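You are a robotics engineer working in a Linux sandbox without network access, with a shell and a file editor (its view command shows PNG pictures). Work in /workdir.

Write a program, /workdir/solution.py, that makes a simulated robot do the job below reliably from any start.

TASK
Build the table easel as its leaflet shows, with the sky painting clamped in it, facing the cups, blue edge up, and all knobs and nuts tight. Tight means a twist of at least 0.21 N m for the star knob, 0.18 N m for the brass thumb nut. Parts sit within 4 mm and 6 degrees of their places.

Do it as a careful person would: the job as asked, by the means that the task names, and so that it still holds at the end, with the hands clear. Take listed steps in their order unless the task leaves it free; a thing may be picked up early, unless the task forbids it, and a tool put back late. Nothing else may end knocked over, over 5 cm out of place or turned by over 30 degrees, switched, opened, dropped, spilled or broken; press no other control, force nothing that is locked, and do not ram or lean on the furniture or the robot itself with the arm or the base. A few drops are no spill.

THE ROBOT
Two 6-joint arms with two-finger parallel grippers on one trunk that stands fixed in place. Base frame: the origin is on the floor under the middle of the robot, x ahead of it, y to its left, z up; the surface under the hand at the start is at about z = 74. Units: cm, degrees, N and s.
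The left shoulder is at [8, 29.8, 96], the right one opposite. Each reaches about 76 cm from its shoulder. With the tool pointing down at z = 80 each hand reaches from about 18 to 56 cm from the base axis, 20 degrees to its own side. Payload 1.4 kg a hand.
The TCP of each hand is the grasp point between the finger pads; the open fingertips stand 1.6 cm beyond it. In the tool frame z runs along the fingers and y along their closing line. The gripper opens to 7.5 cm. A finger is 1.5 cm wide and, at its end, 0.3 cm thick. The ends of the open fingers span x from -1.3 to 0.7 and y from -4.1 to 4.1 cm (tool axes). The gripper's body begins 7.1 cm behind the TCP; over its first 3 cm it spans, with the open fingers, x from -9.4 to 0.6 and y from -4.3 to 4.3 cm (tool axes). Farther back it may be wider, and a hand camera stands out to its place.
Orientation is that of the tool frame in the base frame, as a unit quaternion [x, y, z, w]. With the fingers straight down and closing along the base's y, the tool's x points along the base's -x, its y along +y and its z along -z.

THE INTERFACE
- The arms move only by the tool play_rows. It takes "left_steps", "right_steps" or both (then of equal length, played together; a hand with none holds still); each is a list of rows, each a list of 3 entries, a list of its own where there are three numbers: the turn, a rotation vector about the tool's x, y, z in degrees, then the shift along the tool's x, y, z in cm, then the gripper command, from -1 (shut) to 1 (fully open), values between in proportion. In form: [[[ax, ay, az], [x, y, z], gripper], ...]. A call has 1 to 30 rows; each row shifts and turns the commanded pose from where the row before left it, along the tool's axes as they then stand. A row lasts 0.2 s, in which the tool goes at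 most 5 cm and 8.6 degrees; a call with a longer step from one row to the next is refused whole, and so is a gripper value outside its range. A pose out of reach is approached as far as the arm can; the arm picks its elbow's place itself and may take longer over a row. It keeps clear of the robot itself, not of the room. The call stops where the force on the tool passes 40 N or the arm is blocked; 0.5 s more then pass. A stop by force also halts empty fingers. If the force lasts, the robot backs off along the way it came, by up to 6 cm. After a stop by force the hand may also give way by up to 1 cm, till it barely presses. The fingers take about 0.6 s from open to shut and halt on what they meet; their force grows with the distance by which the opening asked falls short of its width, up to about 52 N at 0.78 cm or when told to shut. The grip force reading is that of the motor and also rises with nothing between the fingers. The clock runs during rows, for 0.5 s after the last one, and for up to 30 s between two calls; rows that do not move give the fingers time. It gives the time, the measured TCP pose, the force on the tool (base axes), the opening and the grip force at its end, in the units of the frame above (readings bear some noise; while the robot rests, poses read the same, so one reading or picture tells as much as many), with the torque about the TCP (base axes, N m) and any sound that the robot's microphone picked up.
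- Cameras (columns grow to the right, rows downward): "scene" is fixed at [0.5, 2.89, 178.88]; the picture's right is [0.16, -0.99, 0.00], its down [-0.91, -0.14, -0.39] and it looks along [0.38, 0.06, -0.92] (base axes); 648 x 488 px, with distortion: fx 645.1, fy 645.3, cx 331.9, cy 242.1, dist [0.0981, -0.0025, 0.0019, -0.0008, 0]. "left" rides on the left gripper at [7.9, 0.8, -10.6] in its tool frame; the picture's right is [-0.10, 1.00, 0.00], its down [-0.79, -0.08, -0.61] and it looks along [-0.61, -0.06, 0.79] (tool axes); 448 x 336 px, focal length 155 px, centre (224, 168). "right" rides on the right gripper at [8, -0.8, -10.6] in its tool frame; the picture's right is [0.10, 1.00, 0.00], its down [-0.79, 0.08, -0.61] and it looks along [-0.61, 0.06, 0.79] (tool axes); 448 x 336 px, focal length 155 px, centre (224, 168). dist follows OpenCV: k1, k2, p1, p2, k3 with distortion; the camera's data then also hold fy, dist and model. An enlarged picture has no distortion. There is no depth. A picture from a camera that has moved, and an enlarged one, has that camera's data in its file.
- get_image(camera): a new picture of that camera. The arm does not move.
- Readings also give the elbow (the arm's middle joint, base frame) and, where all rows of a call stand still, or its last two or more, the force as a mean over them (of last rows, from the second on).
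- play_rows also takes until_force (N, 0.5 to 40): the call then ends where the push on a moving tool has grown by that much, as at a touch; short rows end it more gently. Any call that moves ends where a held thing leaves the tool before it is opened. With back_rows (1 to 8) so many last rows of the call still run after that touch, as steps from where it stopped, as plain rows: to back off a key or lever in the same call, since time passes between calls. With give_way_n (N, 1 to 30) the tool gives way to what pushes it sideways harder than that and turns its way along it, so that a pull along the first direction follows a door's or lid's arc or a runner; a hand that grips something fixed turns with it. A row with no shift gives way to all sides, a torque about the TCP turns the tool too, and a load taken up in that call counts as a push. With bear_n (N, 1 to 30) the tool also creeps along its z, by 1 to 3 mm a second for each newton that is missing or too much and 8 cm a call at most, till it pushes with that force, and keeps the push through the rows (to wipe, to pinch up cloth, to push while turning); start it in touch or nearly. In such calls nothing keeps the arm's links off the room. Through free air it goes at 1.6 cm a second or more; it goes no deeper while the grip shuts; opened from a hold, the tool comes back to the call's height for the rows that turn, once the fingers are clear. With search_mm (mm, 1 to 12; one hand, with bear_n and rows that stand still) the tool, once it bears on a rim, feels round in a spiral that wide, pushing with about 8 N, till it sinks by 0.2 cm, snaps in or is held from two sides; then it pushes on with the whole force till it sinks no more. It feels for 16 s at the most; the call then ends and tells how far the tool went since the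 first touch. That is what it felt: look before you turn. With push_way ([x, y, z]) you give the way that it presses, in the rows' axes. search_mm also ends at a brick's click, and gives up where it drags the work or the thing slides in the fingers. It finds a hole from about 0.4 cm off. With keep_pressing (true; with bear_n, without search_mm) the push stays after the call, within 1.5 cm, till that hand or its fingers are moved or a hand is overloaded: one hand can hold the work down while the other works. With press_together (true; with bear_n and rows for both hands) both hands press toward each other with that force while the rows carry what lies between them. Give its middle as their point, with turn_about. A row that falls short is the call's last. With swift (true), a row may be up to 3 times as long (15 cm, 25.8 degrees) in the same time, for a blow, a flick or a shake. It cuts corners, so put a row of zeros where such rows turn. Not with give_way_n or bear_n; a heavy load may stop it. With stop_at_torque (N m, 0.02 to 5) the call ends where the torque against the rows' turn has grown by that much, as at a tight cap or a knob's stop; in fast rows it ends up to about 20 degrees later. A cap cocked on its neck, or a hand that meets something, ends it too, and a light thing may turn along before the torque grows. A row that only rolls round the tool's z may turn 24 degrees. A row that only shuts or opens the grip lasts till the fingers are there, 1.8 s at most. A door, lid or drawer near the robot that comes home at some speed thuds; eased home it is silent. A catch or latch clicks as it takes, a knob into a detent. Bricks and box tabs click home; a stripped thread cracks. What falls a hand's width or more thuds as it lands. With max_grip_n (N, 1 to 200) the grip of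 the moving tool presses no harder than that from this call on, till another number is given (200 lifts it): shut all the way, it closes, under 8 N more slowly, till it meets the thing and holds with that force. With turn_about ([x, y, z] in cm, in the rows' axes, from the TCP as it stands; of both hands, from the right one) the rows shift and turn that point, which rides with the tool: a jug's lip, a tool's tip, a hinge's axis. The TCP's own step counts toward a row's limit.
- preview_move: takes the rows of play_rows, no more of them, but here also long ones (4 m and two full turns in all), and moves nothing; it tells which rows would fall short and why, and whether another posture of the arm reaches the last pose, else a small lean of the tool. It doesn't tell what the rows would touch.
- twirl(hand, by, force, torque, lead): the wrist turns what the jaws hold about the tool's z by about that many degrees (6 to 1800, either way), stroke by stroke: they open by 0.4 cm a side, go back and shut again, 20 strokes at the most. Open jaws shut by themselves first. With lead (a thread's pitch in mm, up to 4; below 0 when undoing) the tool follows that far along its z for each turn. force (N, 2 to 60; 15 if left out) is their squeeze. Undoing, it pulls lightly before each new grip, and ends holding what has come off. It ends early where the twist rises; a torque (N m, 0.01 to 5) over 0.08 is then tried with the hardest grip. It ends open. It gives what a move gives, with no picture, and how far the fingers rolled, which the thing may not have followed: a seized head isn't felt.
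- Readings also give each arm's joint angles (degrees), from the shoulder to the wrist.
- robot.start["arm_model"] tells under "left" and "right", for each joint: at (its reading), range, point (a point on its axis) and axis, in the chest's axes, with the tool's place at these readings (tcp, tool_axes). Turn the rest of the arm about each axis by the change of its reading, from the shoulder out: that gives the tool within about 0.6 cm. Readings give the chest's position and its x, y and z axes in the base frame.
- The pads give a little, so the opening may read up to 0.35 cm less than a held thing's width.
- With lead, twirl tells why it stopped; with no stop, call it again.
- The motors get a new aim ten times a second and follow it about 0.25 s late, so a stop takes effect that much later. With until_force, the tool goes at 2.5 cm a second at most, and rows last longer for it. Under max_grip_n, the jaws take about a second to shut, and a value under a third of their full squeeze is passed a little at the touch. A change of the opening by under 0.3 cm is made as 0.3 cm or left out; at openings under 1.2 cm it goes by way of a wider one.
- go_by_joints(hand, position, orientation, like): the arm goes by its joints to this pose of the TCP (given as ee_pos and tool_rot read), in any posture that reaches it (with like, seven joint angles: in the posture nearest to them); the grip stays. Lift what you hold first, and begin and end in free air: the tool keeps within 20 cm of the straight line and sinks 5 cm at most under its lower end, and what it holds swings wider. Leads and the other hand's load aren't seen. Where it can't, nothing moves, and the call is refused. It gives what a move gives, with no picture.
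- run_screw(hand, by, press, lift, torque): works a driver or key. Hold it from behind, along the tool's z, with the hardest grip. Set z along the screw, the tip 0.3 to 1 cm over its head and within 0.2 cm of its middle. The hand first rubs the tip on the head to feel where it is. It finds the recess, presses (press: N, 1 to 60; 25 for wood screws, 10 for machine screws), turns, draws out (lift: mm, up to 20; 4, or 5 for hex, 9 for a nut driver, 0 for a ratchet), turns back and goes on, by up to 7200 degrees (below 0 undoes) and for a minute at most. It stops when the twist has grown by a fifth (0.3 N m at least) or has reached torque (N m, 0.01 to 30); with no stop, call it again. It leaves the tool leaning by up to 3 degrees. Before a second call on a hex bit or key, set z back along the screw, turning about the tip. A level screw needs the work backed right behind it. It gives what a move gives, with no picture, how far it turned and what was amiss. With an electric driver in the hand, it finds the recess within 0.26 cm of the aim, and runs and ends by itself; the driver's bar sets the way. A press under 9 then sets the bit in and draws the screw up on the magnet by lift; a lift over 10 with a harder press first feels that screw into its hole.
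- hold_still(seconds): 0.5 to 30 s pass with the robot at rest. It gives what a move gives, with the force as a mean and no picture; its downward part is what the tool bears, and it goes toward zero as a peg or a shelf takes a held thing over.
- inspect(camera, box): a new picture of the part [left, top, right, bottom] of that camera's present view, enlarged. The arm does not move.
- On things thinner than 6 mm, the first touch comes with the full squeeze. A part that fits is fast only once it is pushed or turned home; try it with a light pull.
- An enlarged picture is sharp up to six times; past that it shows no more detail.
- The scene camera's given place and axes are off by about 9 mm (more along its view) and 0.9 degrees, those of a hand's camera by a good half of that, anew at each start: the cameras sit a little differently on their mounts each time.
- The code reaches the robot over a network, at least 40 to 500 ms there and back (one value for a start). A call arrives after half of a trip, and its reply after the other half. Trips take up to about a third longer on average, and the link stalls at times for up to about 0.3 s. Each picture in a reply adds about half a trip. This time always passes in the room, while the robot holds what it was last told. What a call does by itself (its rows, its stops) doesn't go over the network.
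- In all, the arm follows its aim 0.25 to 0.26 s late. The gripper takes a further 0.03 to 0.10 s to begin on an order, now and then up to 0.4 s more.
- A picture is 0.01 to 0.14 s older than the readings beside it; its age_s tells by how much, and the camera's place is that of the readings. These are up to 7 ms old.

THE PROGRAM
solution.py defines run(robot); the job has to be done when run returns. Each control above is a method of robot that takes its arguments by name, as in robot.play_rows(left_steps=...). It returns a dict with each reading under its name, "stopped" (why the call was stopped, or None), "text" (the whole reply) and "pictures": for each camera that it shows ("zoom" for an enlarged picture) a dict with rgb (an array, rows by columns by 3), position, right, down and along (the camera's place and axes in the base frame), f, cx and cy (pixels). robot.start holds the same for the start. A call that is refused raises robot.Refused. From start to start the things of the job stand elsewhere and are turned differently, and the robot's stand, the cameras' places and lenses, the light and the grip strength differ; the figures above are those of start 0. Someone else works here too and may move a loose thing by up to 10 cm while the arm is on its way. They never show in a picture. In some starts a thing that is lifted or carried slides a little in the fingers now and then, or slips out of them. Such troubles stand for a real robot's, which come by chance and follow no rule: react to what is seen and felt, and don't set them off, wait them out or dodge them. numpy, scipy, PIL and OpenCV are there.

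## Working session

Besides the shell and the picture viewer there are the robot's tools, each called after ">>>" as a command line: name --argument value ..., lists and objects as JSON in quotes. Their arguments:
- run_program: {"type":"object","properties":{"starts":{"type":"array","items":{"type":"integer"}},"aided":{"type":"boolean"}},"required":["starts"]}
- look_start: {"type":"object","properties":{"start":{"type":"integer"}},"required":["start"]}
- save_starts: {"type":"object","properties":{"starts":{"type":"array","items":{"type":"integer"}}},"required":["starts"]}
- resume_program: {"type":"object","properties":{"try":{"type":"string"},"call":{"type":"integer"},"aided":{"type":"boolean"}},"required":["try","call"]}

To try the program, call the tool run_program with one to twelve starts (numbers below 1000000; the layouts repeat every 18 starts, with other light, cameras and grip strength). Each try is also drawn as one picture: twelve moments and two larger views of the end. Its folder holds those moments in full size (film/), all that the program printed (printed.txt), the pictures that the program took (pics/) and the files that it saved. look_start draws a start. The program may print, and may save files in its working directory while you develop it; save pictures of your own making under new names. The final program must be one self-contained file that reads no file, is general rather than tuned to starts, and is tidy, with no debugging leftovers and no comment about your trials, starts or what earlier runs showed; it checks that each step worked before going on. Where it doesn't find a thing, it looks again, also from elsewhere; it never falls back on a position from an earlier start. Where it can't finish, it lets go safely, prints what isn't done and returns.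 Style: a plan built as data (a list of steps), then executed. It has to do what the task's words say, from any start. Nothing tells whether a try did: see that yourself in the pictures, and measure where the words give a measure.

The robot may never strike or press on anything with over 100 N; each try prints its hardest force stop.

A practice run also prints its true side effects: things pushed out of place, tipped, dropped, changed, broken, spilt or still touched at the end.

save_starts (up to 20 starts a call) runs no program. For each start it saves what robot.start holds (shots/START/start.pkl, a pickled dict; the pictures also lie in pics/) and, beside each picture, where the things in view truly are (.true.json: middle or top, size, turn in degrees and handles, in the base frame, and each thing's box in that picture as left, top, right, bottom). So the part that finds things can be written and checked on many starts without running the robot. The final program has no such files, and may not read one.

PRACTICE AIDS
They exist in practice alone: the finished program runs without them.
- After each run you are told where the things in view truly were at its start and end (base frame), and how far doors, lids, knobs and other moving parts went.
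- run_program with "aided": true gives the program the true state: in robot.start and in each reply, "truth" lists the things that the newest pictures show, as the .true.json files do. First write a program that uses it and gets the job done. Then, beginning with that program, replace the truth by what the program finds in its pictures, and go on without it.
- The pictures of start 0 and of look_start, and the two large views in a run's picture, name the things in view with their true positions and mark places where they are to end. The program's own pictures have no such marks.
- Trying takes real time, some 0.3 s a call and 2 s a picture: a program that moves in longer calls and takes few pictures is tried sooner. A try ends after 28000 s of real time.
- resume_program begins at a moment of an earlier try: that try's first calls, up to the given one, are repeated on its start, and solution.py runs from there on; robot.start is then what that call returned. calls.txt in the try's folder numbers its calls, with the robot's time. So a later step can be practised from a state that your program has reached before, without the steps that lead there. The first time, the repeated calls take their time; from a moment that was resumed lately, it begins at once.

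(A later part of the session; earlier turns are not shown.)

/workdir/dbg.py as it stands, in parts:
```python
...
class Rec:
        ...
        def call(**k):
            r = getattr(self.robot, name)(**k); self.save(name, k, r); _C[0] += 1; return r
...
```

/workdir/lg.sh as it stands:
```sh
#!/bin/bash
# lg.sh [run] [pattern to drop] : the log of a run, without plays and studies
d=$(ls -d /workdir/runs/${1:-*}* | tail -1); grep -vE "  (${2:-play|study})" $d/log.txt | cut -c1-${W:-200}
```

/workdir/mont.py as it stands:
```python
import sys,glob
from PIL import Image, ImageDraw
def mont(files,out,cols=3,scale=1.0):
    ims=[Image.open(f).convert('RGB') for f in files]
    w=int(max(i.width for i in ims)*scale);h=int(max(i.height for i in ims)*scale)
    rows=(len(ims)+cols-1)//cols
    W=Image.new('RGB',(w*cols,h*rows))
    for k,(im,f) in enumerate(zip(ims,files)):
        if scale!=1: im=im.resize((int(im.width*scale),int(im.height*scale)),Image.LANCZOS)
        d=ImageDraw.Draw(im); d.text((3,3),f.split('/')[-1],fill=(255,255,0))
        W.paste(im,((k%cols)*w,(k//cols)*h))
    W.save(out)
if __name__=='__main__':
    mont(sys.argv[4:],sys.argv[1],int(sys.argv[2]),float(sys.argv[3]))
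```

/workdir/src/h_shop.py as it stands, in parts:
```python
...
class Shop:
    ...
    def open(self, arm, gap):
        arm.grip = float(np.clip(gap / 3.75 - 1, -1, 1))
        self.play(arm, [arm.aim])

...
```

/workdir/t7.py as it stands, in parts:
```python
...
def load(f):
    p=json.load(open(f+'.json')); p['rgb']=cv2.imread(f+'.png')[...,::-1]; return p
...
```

```bash
cd /workdir; W=200 ./lg.sh '*' 'play|study' | grep -v " place " | tail -90
```

```text
1181 #776 lifted [0.12 0.1  0.12] [ 0.5 -0.6  0.1]
1194 #781 align [ 0.02 -0.14  0.34] [-0.4  0.3 -1.9]
1197 #783 align [-0.06 -0.04 -0.03] [-0.   0.2  0.3]
1205 #787 align [ 0.04  0.06 -0.02] [-0.2 -0.1 -0.1]
1208 #788 entry [0. 0.] 1.0 0.9194717096924307 [-0.02 -0.09  0.92] [-0.   0.2  0. ]
1208 #789 seen 0.9 [-0.07  0.01  0.9 ] [ 0.   0.3 -0.2] [42.27 14.05 74.  ] [  0.   0. -49.]
1214 #790 down None 0.005215160015723086 [0.21 0.01 0.01] [ 0.1 -0.3 -0.3]
1214 #791 seen 0.03 [0.24 0.03 0.03] [ 0.1 -0.4 -0.2] [42.29 14.06 74.  ] [  0.    0.  -49.1]
1217 #795 seated painting [-0.1   0.01 -0.03] [ 1.4 -0.3  0. ] [([42.3, 14.1, 77.5], -49.0, 0), ([43.4, 15.2, 90.5], -49.0, 2)]
1217 #795 CHECKPOINT 9
1217 #795 choose clamp 1.6 left 2
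1251 #810 lifted [ 0.06 -0.01 -0.07] [-0.2 -0.2  0. ]
1261 #814 align [-0.09  0.01  0.24] [-0.3  0.1 -0.1]
1265 #816 align [-0.03 -0.    0.02] [-0.1 -0.1 -0. ]
1270 #817 entry [0. 0.] 1.8000000000000007 1.8264994549020486 [0.09 0.04 1.83] [ 0.1 -0.   0.3]
1270 #818 seen 1.84 [0.   0.08 1.84] [0.  0.  0.5] [42.3 14.  74. ] [  0.    0.  -49.3]
1276 #819 down stopped in row 10 (left hand): the force 0.4154052020629848 [-0.03  0.01  0.42] [ 0.1 -0.5  0. ]
1276 #820 seen 0.45 [ 0.17 -0.08  0.45] [ 0.1 -0.5 -0.6] [42.29 14.11 74.  ] [  0.    0.  -48.9]
1278 #821 down stopped in row 4 (left hand): the force  0.44758839930621264 [ 0.19 -0.05  0.45] [ 0.  -0.7 -0.2]
1278 #822 seen 0.48 [ 0.17 -0.05  0.48] [ 0.  -0.7 -0.1] [42.33 14.05 74.  ] [  0.    0.  -48.8]
1282 #823 down stopped in row 6 (left hand): the force  0.4527769330687761 [ 0.21 -0.02  0.45] [ 0.  -1.  -0.2]
1282 #824 seen 0.47 [ 0.22 -0.07  0.47] [ 0.  -0.9 -0.4] [42.35 14.06 74.  ] [  0.    0.  -48.9]
1284 #825 down stopped in row 4 (left hand): the force  0.4576440002120137 [ 0.28 -0.09  0.46] [-0.3 -0.8 -0.2]
1284 #826 seen 0.47 [ 0.24 -0.05  0.47] [-0.3 -0.8 -0. ] [42.37 14.   74.  ] [  0.    0.  -48.9]
1287 #827 down stopped in row 4 (left hand): the force  0.42018406519757434 [ 0.26 -0.11  0.42] [ 0.  -0.9 -0.2]
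1287 #828 seen 0.44 [ 0.28 -0.01  0.44] [ 0.  -0.9  0.2] [42.34 13.99 74.  ] [  0.    0.  -48.9]
1289 #829 down stopped in row 4 (left hand): the force  0.44404484726950955 [0.25 0.12 0.44] [ 0.2 -0.9  0.1]
1289 #830 seen 0.46 [ 0.29 -0.    0.46] [ 0.1 -0.9 -0.2] [42.37 14.07 74.  ] [  0.   0. -49.]
1292 #831 down stopped in row 4 (left hand): the force  0.4390941522947287 [ 0.29 -0.09  0.44] [-0.2 -1.  -0.1]
1292 #832 seen 0.43 [ 0.28 -0.01  0.43] [-0.2 -1.  -0.1] [42.34 14.02 74.  ] [  0.   0. -49.]
1295 #833 down stopped in row 6 (left hand): the force  0.4417148489880418 [0.32 0.01 0.44] [ 0.5 -1.4 -0.2]
1295 #834 seen 0.41 [ 0.28 -0.05  0.41] [ 0.4 -1.4 -0.4] [42.34 14.04 74.  ] [  0.    0.  -49.1]
1298 #835 down stopped in row 4 (left hand): the force  0.4126703011728523 [ 0.39 -0.11  0.41] [-0.2 -1.  -0.4]
1298 #836 seen 0.39 [ 0.3  -0.01  0.4 ] [-0.3 -1.1 -0.1] [42.39 13.91 74.  ] [  0.   0. -49.]
1300 #837 down stopped in row 4 (left hand): the force  0.3518662343342811 [ 0.33 -0.11  0.35] [ 0.3 -1.  -0.2]
1300 #838 seen 0.35 [ 0.34 -0.08  0.35] [ 0.2 -1.1 -0.5] [42.38 13.87 74.  ] [  0.    0.  -48.8]
1304 #842 seated clamp [-0.04  0.1   0.3 ] [-0.5  0.  -0. ] [([42.3, 14.1, 77.5], -49.0, 0), ([44.3, 15.8, 98.0], -49.0, 3)]
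1304 #842 CHECKPOINT 10
1304 #842 choose rail 1.8 left 3
1334 #856 lifted [0.   0.01 0.01] [0.  0.8 0.1]
1345 #860 align [-0.21  0.1   0.07] [-0.2 -0.7  0.2]
1348 #862 align [-0.   -0.01  0.03] [0.1 0.2 0.1]
1351 #863 entry [0. 0.] 1.5999999999999985 1.5300947683912511 [ 0.03 -0.05  1.53] [-0.1 -0.3  0. ]
1351 #864 seen 1.56 [ 0.13 -0.05  1.56] [-0.1 -0.3 -0.2] [42.31 13.86 74.  ] [  0.    0.  -48.6]
1358 #865 down None -0.009776331403458016 [ 0.09  0.02 -0.01] [ 0.2 -0.2 -0.3]
1358 #866 seen -0.01 [ 0.07  0.13 -0.01] [ 0.2 -0.1  0.4] [42.25 13.9  74.  ] [  0.   0. -49.]
1362 #870 seated rail [-0.26  0.12 -0.03] [ 0.1 -0.1 -0.6] [([42.3, 14.1, 77.5], -49.0, 0), ([44.9, 16.6, 100.4], -49.0, 1)]
1362 #870 CHECKPOINT 11
1362 #870 choose nut 4.9 left 2
1393 #886 lifted [-0.03 -0.01  0.02] [ 0.   0.8 -0. ]
1402 #890 align [-0.08  0.19  0.13] [ 0.1  0.2 -0.3]
1405 #893 align [-0.04 -0.1  -0.02] [-0.1  0.  -0.1]
1408 #896 align [-0.01  0.14  0.01] [0.  0.1 0.2]
1415 #898 entry [0. 0.] -0.2000000000000014 0.6305549214255706 [0.65 0.11 0.63] [ 1.  -2.1 -0.3]
1415 #900 seen 0.76 [0.39 0.02 0.76] [ 1.1 -2.2 -0.2] [42.66 13.92 74.  ] [  0.    0.  -49.1]
1425 #906 align [0.22 0.06 0.01] [-0.3  0.1 -0.1]
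1428 #909 align [0.04 0.02 0.08] [ 0.1 -0.2  0.1]
1432 #910 entry [0. 0.] -0.2000000000000014 0.57087459139359 [0.54 0.1  0.57] [ 0.7 -2.2 -0.2]
1432 #912 seen 0.72 [0.21 0.04 0.72] [ 0.9 -2.3  0.1] [42.83 13.8  74.  ] [  0.    0.  -49.5]
1439 #917 align [0.18 0.16 0.06] [-0.2 -0.1  0.4]
1443 #920 align [-0.02  0.03 -0.02] [-0.  -0.  -0.2]
1446 #921 entry [-0.  -0.1] -0.2000000000000014 0.6789597632898676 [0.69 0.25 0.68] [ 0.9 -2.1  0.1]
1446 #923 seen 0.82 [0.64 0.06 0.82] [ 0.9 -2.1  0.3] [42.95 13.78 74.  ] [  0.    0.  -49.7]
1452 #927 align [ 0.14  0.16 -0.01] [ 0.2 -0.  -0. ]
1460 #932 align [0.15 0.15 0.03] [-0.1 -0.1  0. ]
1466 #934 entry [0.  0.1] -0.2000000000000014 0.1314802670282802 [0.11 0.03 0.13] [ 0.1 -0.5  0.4]
1466 #936 seen 0.25 [-0.16  0.08  0.25] [ 0.  -0.6  0.5] [42.8  13.72 74.  ] [  0.    0.  -49.9]
1470 #937 down stopped in row 6 (left hand): the force  0.25657572173587084 [0.19 0.16 0.26] [ 0.2 -1.3  0.2]
1470 #939 seen 0.2 [-0.02  0.18  0.2 ] [ 0.3 -1.3  0.6] [42.92 13.58 74.  ] [  0.    0.  -50.2]
1474 #943 seated nut [-0.13  0.17  0.59] [-0.1 -0.  -0.8] [([42.3, 14.1, 77.5], -49.0, 0), ([41.6, 20.4, 102.3], -139.0, 1), ([52.1, 2.7, 74.7], 126.0, 0)]
1474 #943 stroke left [-0.32  0.    1.97] [  0. 145.   0.] 460.0 330.0
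1494 #953 turned 0 0.62 130 None [42.59 14.   74.  ] [  0.    0.  -49.6] [[41.8, 20.5, 102.3, 91.0], [52.1, 2.7, 74.7, 126.0]]
1512 #961 turned 1 0.6 130 None [42.55 14.23 74.  ] [  0.    0.  -49.5] [[41.8, 20.6, 102.3, -39.0], [52.1, 2.7, 74.7, 126.0]]
1531 #969 turned 2 0.55 130 None [42.52 14.33 74.  ] [  0.    0.  -49.6] [[41.7, 20.5, 102.2, -169.0], [52.1, 2.7, 74.7, 126.0]]
1550 #977 turned 3 0.53 130 None [42.49 14.41 74.  ] [  0.    0.  -49.6] [[41.8, 20.7, 102.2, 62.0], [52.1, 2.7, 74.7, 126.0]]
1571 #986 turned 4 0.46 130 None [42.47 14.42 74.  ] [  0.    0.  -49.5] [[41.8, 20.7, 102.2, -68.0], [52.1, 2.7, 74.7, 126.0]]
1590 #994 turned 5 0.41 129 None [42.46 14.41 74.  ] [  0.    0.  -49.6] [[41.8, 20.7, 102.1, 163.0], [52.1, 2.7, 74.7, 126.0]]
1608 #1002 turned 6 0.37 130 None [42.44 14.4  74.  ] [  0.    0.  -49.7] [[41.7, 20.7, 102.1, 33.0], [52.1, 2.7, 74.7, 126.0]]
1626 #1010 turned 7 0.36 130 None [42.42 14.41 74.  ] [  0.    0.  -49.8] [[41.8, 20.7, 102.1, -96.0], [52.1, 2.7, 74.7, 126.0]]
1645 #1018 turned 8 0.32 130 None [42.41 14.44 74.  ] [  0.    0.  -49.8] [[41.9, 20.7, 102.0, 134.0], [52.1, 2.7, 74.7, 126.0]]
1667 #1027 turned 9 0.28 130 None [42.42 14.45 74.  ] [  0.    0.  -49.8] [[41.7, 20.6, 102.0, 4.0], [52.1, 2.7, 74.7, 126.0]]
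1685 #1035 turned 10 0.24 130 None [42.41 14.45 74.  ] [  0.    0.  -49.8] [[41.8, 20.7, 102.0, -126.0], [52.1, 2.7, 74.7, 126.0]]
1704 #1043 turned 11 0.21 130 None [42.39 14.46 74.  ] [  0.    0.  -49.7] [[41.6, 20.7, 101.9, 105.0], [52.1, 2.7, 74.7, 126.0]]
1725 #1052 turned 12 0.17 130 None [42.38 14.47 74.  ] [  0.    0.  -49.7] [[41.7, 20.7, 101.9, -25.0], [52.1, 2.7, 74.7, 126.0]]
1743 #1060 turned 13 0.13 130 None [42.38 14.48 74.  ] [  0.    0.  -49.6] [[41.7, 20.7, 101.8, -155.0], [52.1, 2.7, 74.7, 126.0]]
1763 #1068 turned 14 0.1 130 None [42.38 14.51 74.  ] [  0.    0.  -49.5] [[41.7, 20.7, 101.8, 75.0], [52.1, 2.7, 74.7, 126.0]]
1781 #1076 turned 15 0.07 130 None [42.38 14.46 74.  ] [  0.    0.  -49.6] [[41.7, 20.7, 101.8, -55.0], [52.1, 2.7, 74.7, 126.0]]
1802 #1084 turned 16 0.03 129 None [42.37 14.43 74.  ] [  0.    0.  -49.6] [[41.8, 20.7, 101.7, 176.0], [52.1, 2.7, 74.7, 126.0]]
1815 #1092 turned 17 0.03 1 stopped in row 3 (left hand): the torque grew by the amount  [42.44 14.46 74.  ] [  0.    0.  -49.6] [[41.8, 20.5, 101.7, 178.0], [52.1, 2.7, 74.7, 126.0]]
1815 #1092 CHECKPOINT 12
```

```bash
cd /workdir; ls -l --time-style=full-iso runs/030_start12/{state*,log.txt,solution.py,film.png,v001.jpg,v040.jpg,v060.jpg} | awk '{print $7,$9}'; ls -l --time-style=full-iso runs/029_start12/{state*,log.txt} | awk '{print $7,$9}'; for d in runs/009* runs/006*; do ls -l --time-style=full-iso $d/film.png $(ls $d/pics/* | head -1) $(ls $d/pics/* | tail -1) | awk '{printf "%s ", substr($7,1,8)}'; echo $d; done; head -5 runs/030_start12/calls.txt; tail -3 runs/030_start12/calls.txt; cat runs/030_start12/printed.txt | head; nproc
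```

```text
00:00:00.000000000 runs/030_start12/film.png
07:34:11.856792075 runs/030_start12/log.txt
07:15:02.536551418 runs/030_start12/solution.py
07:23:28.199800726 runs/030_start12/state_10.pkl
07:24:26.659313869 runs/030_start12/state_11.pkl
07:34:11.856792075 runs/030_start12/state_12.pkl
07:17:36.116870047 runs/030_start12/state_7.pkl
07:20:23.148784447 runs/030_start12/state_8.pkl
07:21:42.776537391 runs/030_start12/state_9.pkl
07:17:49.500004239 runs/030_start12/v001.jpg
07:23:47.520541415 runs/030_start12/v040.jpg
07:26:23.871156766 runs/030_start12/v060.jpg
07:12:29.390188448 runs/029_start12/log.txt
07:08:23.398966152 runs/029_start12/state_5.pkl
07:09:51.750181799 runs/029_start12/state_6.pkl
07:10:58.256219305 runs/029_start12/state_7.pkl
00:00:00 00:00:00 00:00:00 runs/009_start13
00:00:00 00:00:00 00:00:00 runs/009_start2
00:00:00 00:00:00 00:00:00 runs/009_start4
00:00:00 00:00:00 00:00:00 runs/009_start5
00:00:00 00:00:00 00:00:00 runs/009_start6
00:00:00 00:00:00 00:00:00 runs/009_start8
00:00:00 00:00:00 00:00:00 runs/006_start12
00:00:00 00:00:00 00:00:00 runs/006_start3
00:00:00 00:00:00 00:00:00 runs/006_start9
1 4.5 s play_rows
2 5.9 s play_rows
3 6.0 s get_image
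4 9.5 s play_rows
5 9.6 s get_image
1090 1814.2 s play_rows
1091 1815.3 s play_rows
1092 1815.4 s get_image
2
```

```bash
cd /workdir; grep -n "study" runs/030_start12/log.txt | sed -n '/#893/,/#936/p' | cut -c1-140; python mont.py tmp/a.png 2 0.75 $(grep "study" runs/030_start12/log.txt | grep -E "#(896|900|909|912|932|936) " | awk '{printf "runs/030_start12/v%03d.jpg ", $4}')
```

```text
231:1405 #893   study 50 base 0.91/54 upright 0.75/114 cup 0.89/19 cup 0.71/35 ledge 0.93/14 painting 0.87/54 clamp 0.89/282 rail 0.87/260 n
234:1408 #896   study 51 base 0.96/53 upright 0.77/119 cup 0.93/15 cup 0.78/36 ledge 0.78/9 painting 0.85/55 clamp 0.86/283 rail 0.84/264 nu
239:1415 #900   study 52 base 0.40/43 upright 0.77/122 cup 0.78/37 painting 0.80/56 clamp 0.86/265 rail 0.88/253 nut 0.70/107
245:1425 #906   study 53 base 0.76/51 upright 0.69/121 cup 0.87/15 cup 0.64/36 ledge 1.00/9 painting 0.54/52 clamp 0.76/267 rail 0.91/263 nu
248:1428 #909   study 54 base 0.92/51 upright 0.67/115 cup 1.00/13 cup 0.70/37 ledge 0.67/12 painting 0.87/53 clamp 0.79/266 rail 0.92/265 n
252:1432 #912   study 55 base 0.12/43 upright 0.64/112 cup 0.92/38 painting 0.77/57 clamp 0.85/290 rail 0.87/250 nut 0.69/105
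257:1439 #917   study 56 base 0.92/50 upright 0.74/118 cup 0.27/11 cup 0.53/36 ledge 1.00/12 painting 0.70/56 clamp 0.49/269 rail 0.92/262 n
260:1443 #920   study 57 base 0.91/53 upright 0.68/117 cup 0.44/18 cup 0.54/35 ledge 1.00/14 painting 0.76/58 clamp 0.46/270 rail 0.91/249 n
264:1446 #923   study 58 base 0.09/44 upright 0.73/118 cup 0.66/38 painting 0.84/56 clamp 0.43/272 rail 0.89/256 nut 0.73/106
268:1452 #927   study 59 base 0.72/54 upright 0.74/125 cup 0.79/14 cup 0.64/36 ledge 0.50/8 painting 0.75/57 clamp 0.42/271 rail 0.93/260 nu
273:1460 #932   study 60 base 0.87/54 upright 0.76/125 cup 0.80/15 cup 0.67/36 ledge 0.88/8 painting 0.72/57 clamp 0.44/274 rail 0.93/265 nu
278:1466 #936   study 61 base 0.73/56 upright 0.75/91 cup 0.90/10 cup 0.72/36 ledge 0.76/17 painting 0.83/63 clamp 0.43/266 rail 0.94/215 nu
```

View /workdir/tmp/a.png

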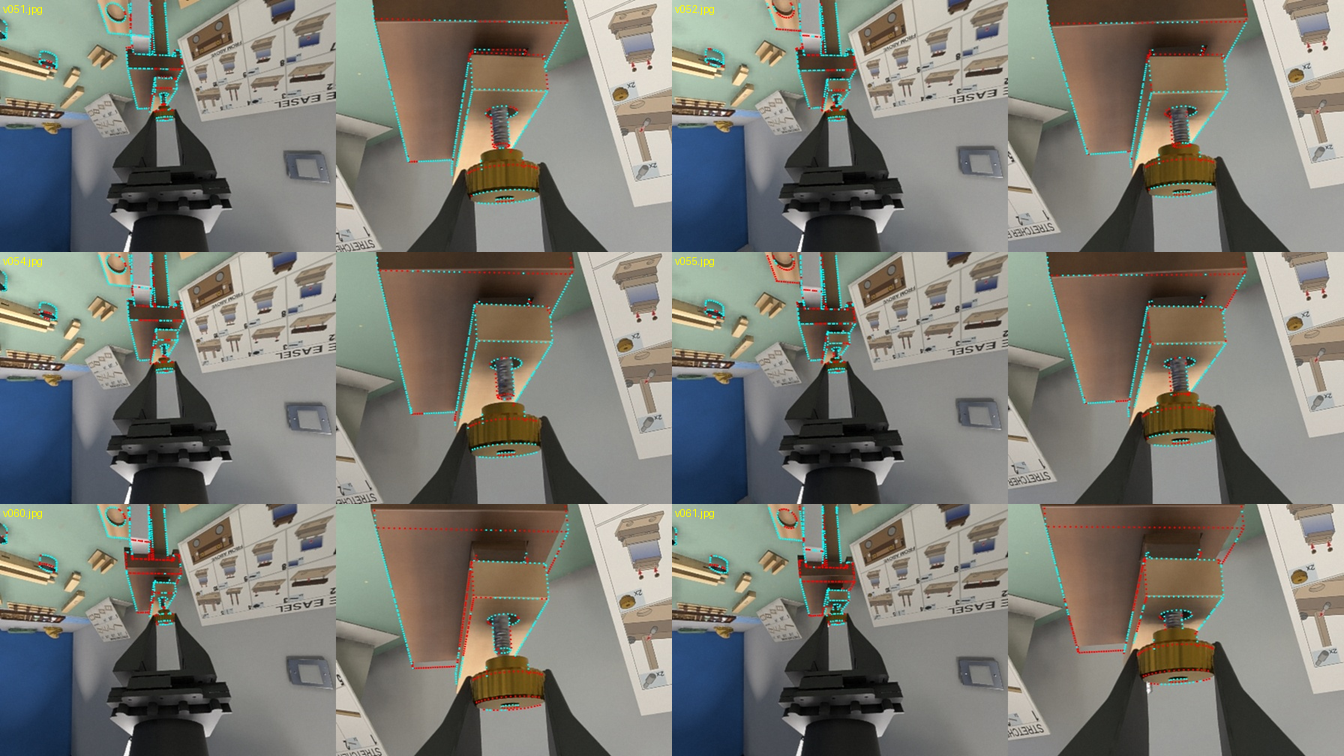

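```bash
cd /workdir; for d in runs/009* runs/006* runs/008*; do ls -l --time-style=full-iso $d | awk '$7!~/^00:00:00/ && NF>8 {printf "%s %s  ", substr($7,1,8), $9}'; echo $d $(tail -1 $d/calls.txt); done
```

```text
05:05:36 film  05:05:30 log.pkl  05:05:30 pics  05:05:23 printed.txt  05:05:22 solution.py  runs/009_start13 14 8.9 s inspect
05:06:00 film  05:05:55 log.pkl  05:05:55 pics  05:05:48 printed.txt  05:05:48 solution.py  runs/009_start2 14 11.0 s inspect
05:05:56 film  05:05:52 log.pkl  05:05:52 pics  05:05:45 printed.txt  05:05:45 solution.py  runs/009_start4 14 10.6 s inspect
05:05:40 film  05:05:35 log.pkl  05:05:35 pics  05:05:25 printed.txt  05:05:25 solution.py  runs/009_start5 14 12.7 s inspect
05:05:39 film  05:05:34 log.pkl  05:05:34 pics  05:05:26 printed.txt  05:05:26 solution.py  runs/009_start6 14 9.2 s inspect
05:05:42 film  05:05:37 log.pkl  05:05:37 pics  05:05:28 printed.txt  05:05:27 solution.py  runs/009_start8 14 12.1 s inspect
04:57:34 film  04:57:27 log.pkl  04:57:26 pics  04:55:50 printed.txt  04:55:50 solution.py  runs/006_start12 209 172.0 s go_by_joints
04:57:37 film  04:57:31 log.pkl  04:57:30 pics  04:55:51 printed.txt  04:55:51 solution.py  runs/006_start3 209 178.5 s go_by_joints
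04:57:41 film  04:57:34 log.pkl  04:57:33 pics  04:55:53 printed.txt  04:55:52 solution.py  runs/006_start9 209 185.4 s go_by_joints
05:00:23 film  05:00:18 log.pkl  05:00:18 pics  05:00:05 printed.txt  05:00:05 solution.py  runs/008_start13 19 5.6 s inspect
05:00:29 film  05:00:23 log.pkl  05:00:23 pics  05:00:08 printed.txt  05:00:08 solution.py  runs/008_start16 19 9.5 s inspect
05:00:30 film  05:00:25 log.pkl  05:00:25 pics  05:00:09 printed.txt  05:00:09 solution.py  runs/008_start7 19 8.7 s inspect
```

```bash
cd /workdir
grep -A12 "turned 15" runs/030_start12/log.txt | grep -v study | cut -c1-150 | head -30; grep -B3 "turned 17" runs/030_start12/log.txt | cut -c1-150; python - <<'E'
import pickle,cv2,numpy as np
ims=[]
for s in range(18):
    st=pickle.load(open(f'/workdir/shots/{s}/start.pkl','rb')); p=st['pictures']['scene']
    im=cv2.resize(p['rgb'],(400,301),interpolation=cv2.INTER_AREA); cv2.putText(im,'%d %s f%d'%(s,np.round(p['position']).astype(int),p['f']),(3,14),0,.45,(255,255,0)); ims.append(im)
ims+=[ims[0]*0]*2
cv2.imwrite('/workdir/tmp/a.png',np.vstack([np.hstack(ims[k:k+4]) for k in range(0,20,4)])[...,::-1])
E
```

```text
1781 #1076 turned 15 0.07 130 None [42.38 14.46 74.  ] [  0.    0.  -49.6] [[41.7, 20.7, 101.8, -55.0], [52.1, 2.7, 74.7, 126.0]]
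1783 #1077   play l 1  [ 42.02  20.6  102.85] F [0.1, 0.1, -0.7] M [0.05, -0.01, -0.01] gap 3.98 
1787 #1078   play l 19  [ 41.51  20.19 102.7 ] F [-3.6, 2.4, -2.0] M [-0.04, 0.01, -0.06] gap 3.98 
1790 #1079   play l 10  [ 41.49  20.27 102.7 ] F [-2.9, 2.0, -1.3] M [-0.02, -0.02, -0.01] gap 3.98 
1793 #1081   play l 10  [ 41.52  20.34 102.55] F [2.2, -0.9, 1.2] M [0.02, 0.01, -0.01] gap 3.98 
1794 #1082   play l 2 {'max_grip_n': 60} [ 41.53  20.37 102.57] F [-0.5, -0.2, 1.1] M [0.02, 0.02, 0.02] gap 2.41 
1802 #1083   play l 21 {'stop_at_torque': 0.15} [ 42.11  20.64 102.81] F [-5.8, -1.5, -6.3] M [-0.09, -0.13, 0.12] gap 2.41 
1802 #1084 turned 16 0.03 129 None [42.37 14.43 74.  ] [  0.    0.  -49.6] [[41.8, 20.7, 101.7, 176.0], [52.1, 2.7, 74.7, 126.0]]
1803 #1085   play l 1  [ 42.08  20.66 102.79] F [-0.5, -1.1, -0.7] M [-0.04, -0.03, 0.03] gap 4.01 
1807 #1086   play l 19  [ 41.47  20.14 102.66] F [-4.1, 3.1, -2.8] M [-0.05, 0.0, -0.05] gap 4.01 
1810 #1087   play l 10  [ 41.47  20.18 102.59] F [-1.4, 1.3, -1.6] M [0.0, -0.01, 0.01] gap 4.01 
1813 #1089   play l 10  [ 41.5   20.4  102.56] F [3.4, -2.3, 2.8] M [0.03, 0.05, 0.01] gap 4.01 
1814 #1090   play l 2 {'max_grip_n': 60} [ 41.54  20.36 102.57] F [-2.1, 1.2, 0.3] M [0.03, -0.05, 0.02] gap 2.45 
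1815 #1091   play l 21 {'stop_at_torque': 0.15} [ 41.64  20.37 102.57] F [-0.5, 2.4, 0.4] M [0.12, -0.13, -0.25] gap 2.45 stopped in row 3 (left hand)
1815 #1092 turned 17 0.03 1 stopped in row 3 (left hand): the torque grew by the amount  [42.44 14.46 74.  ] [  0.    0.  -49.6] [[41.8, 20.5, 101.7, 
```

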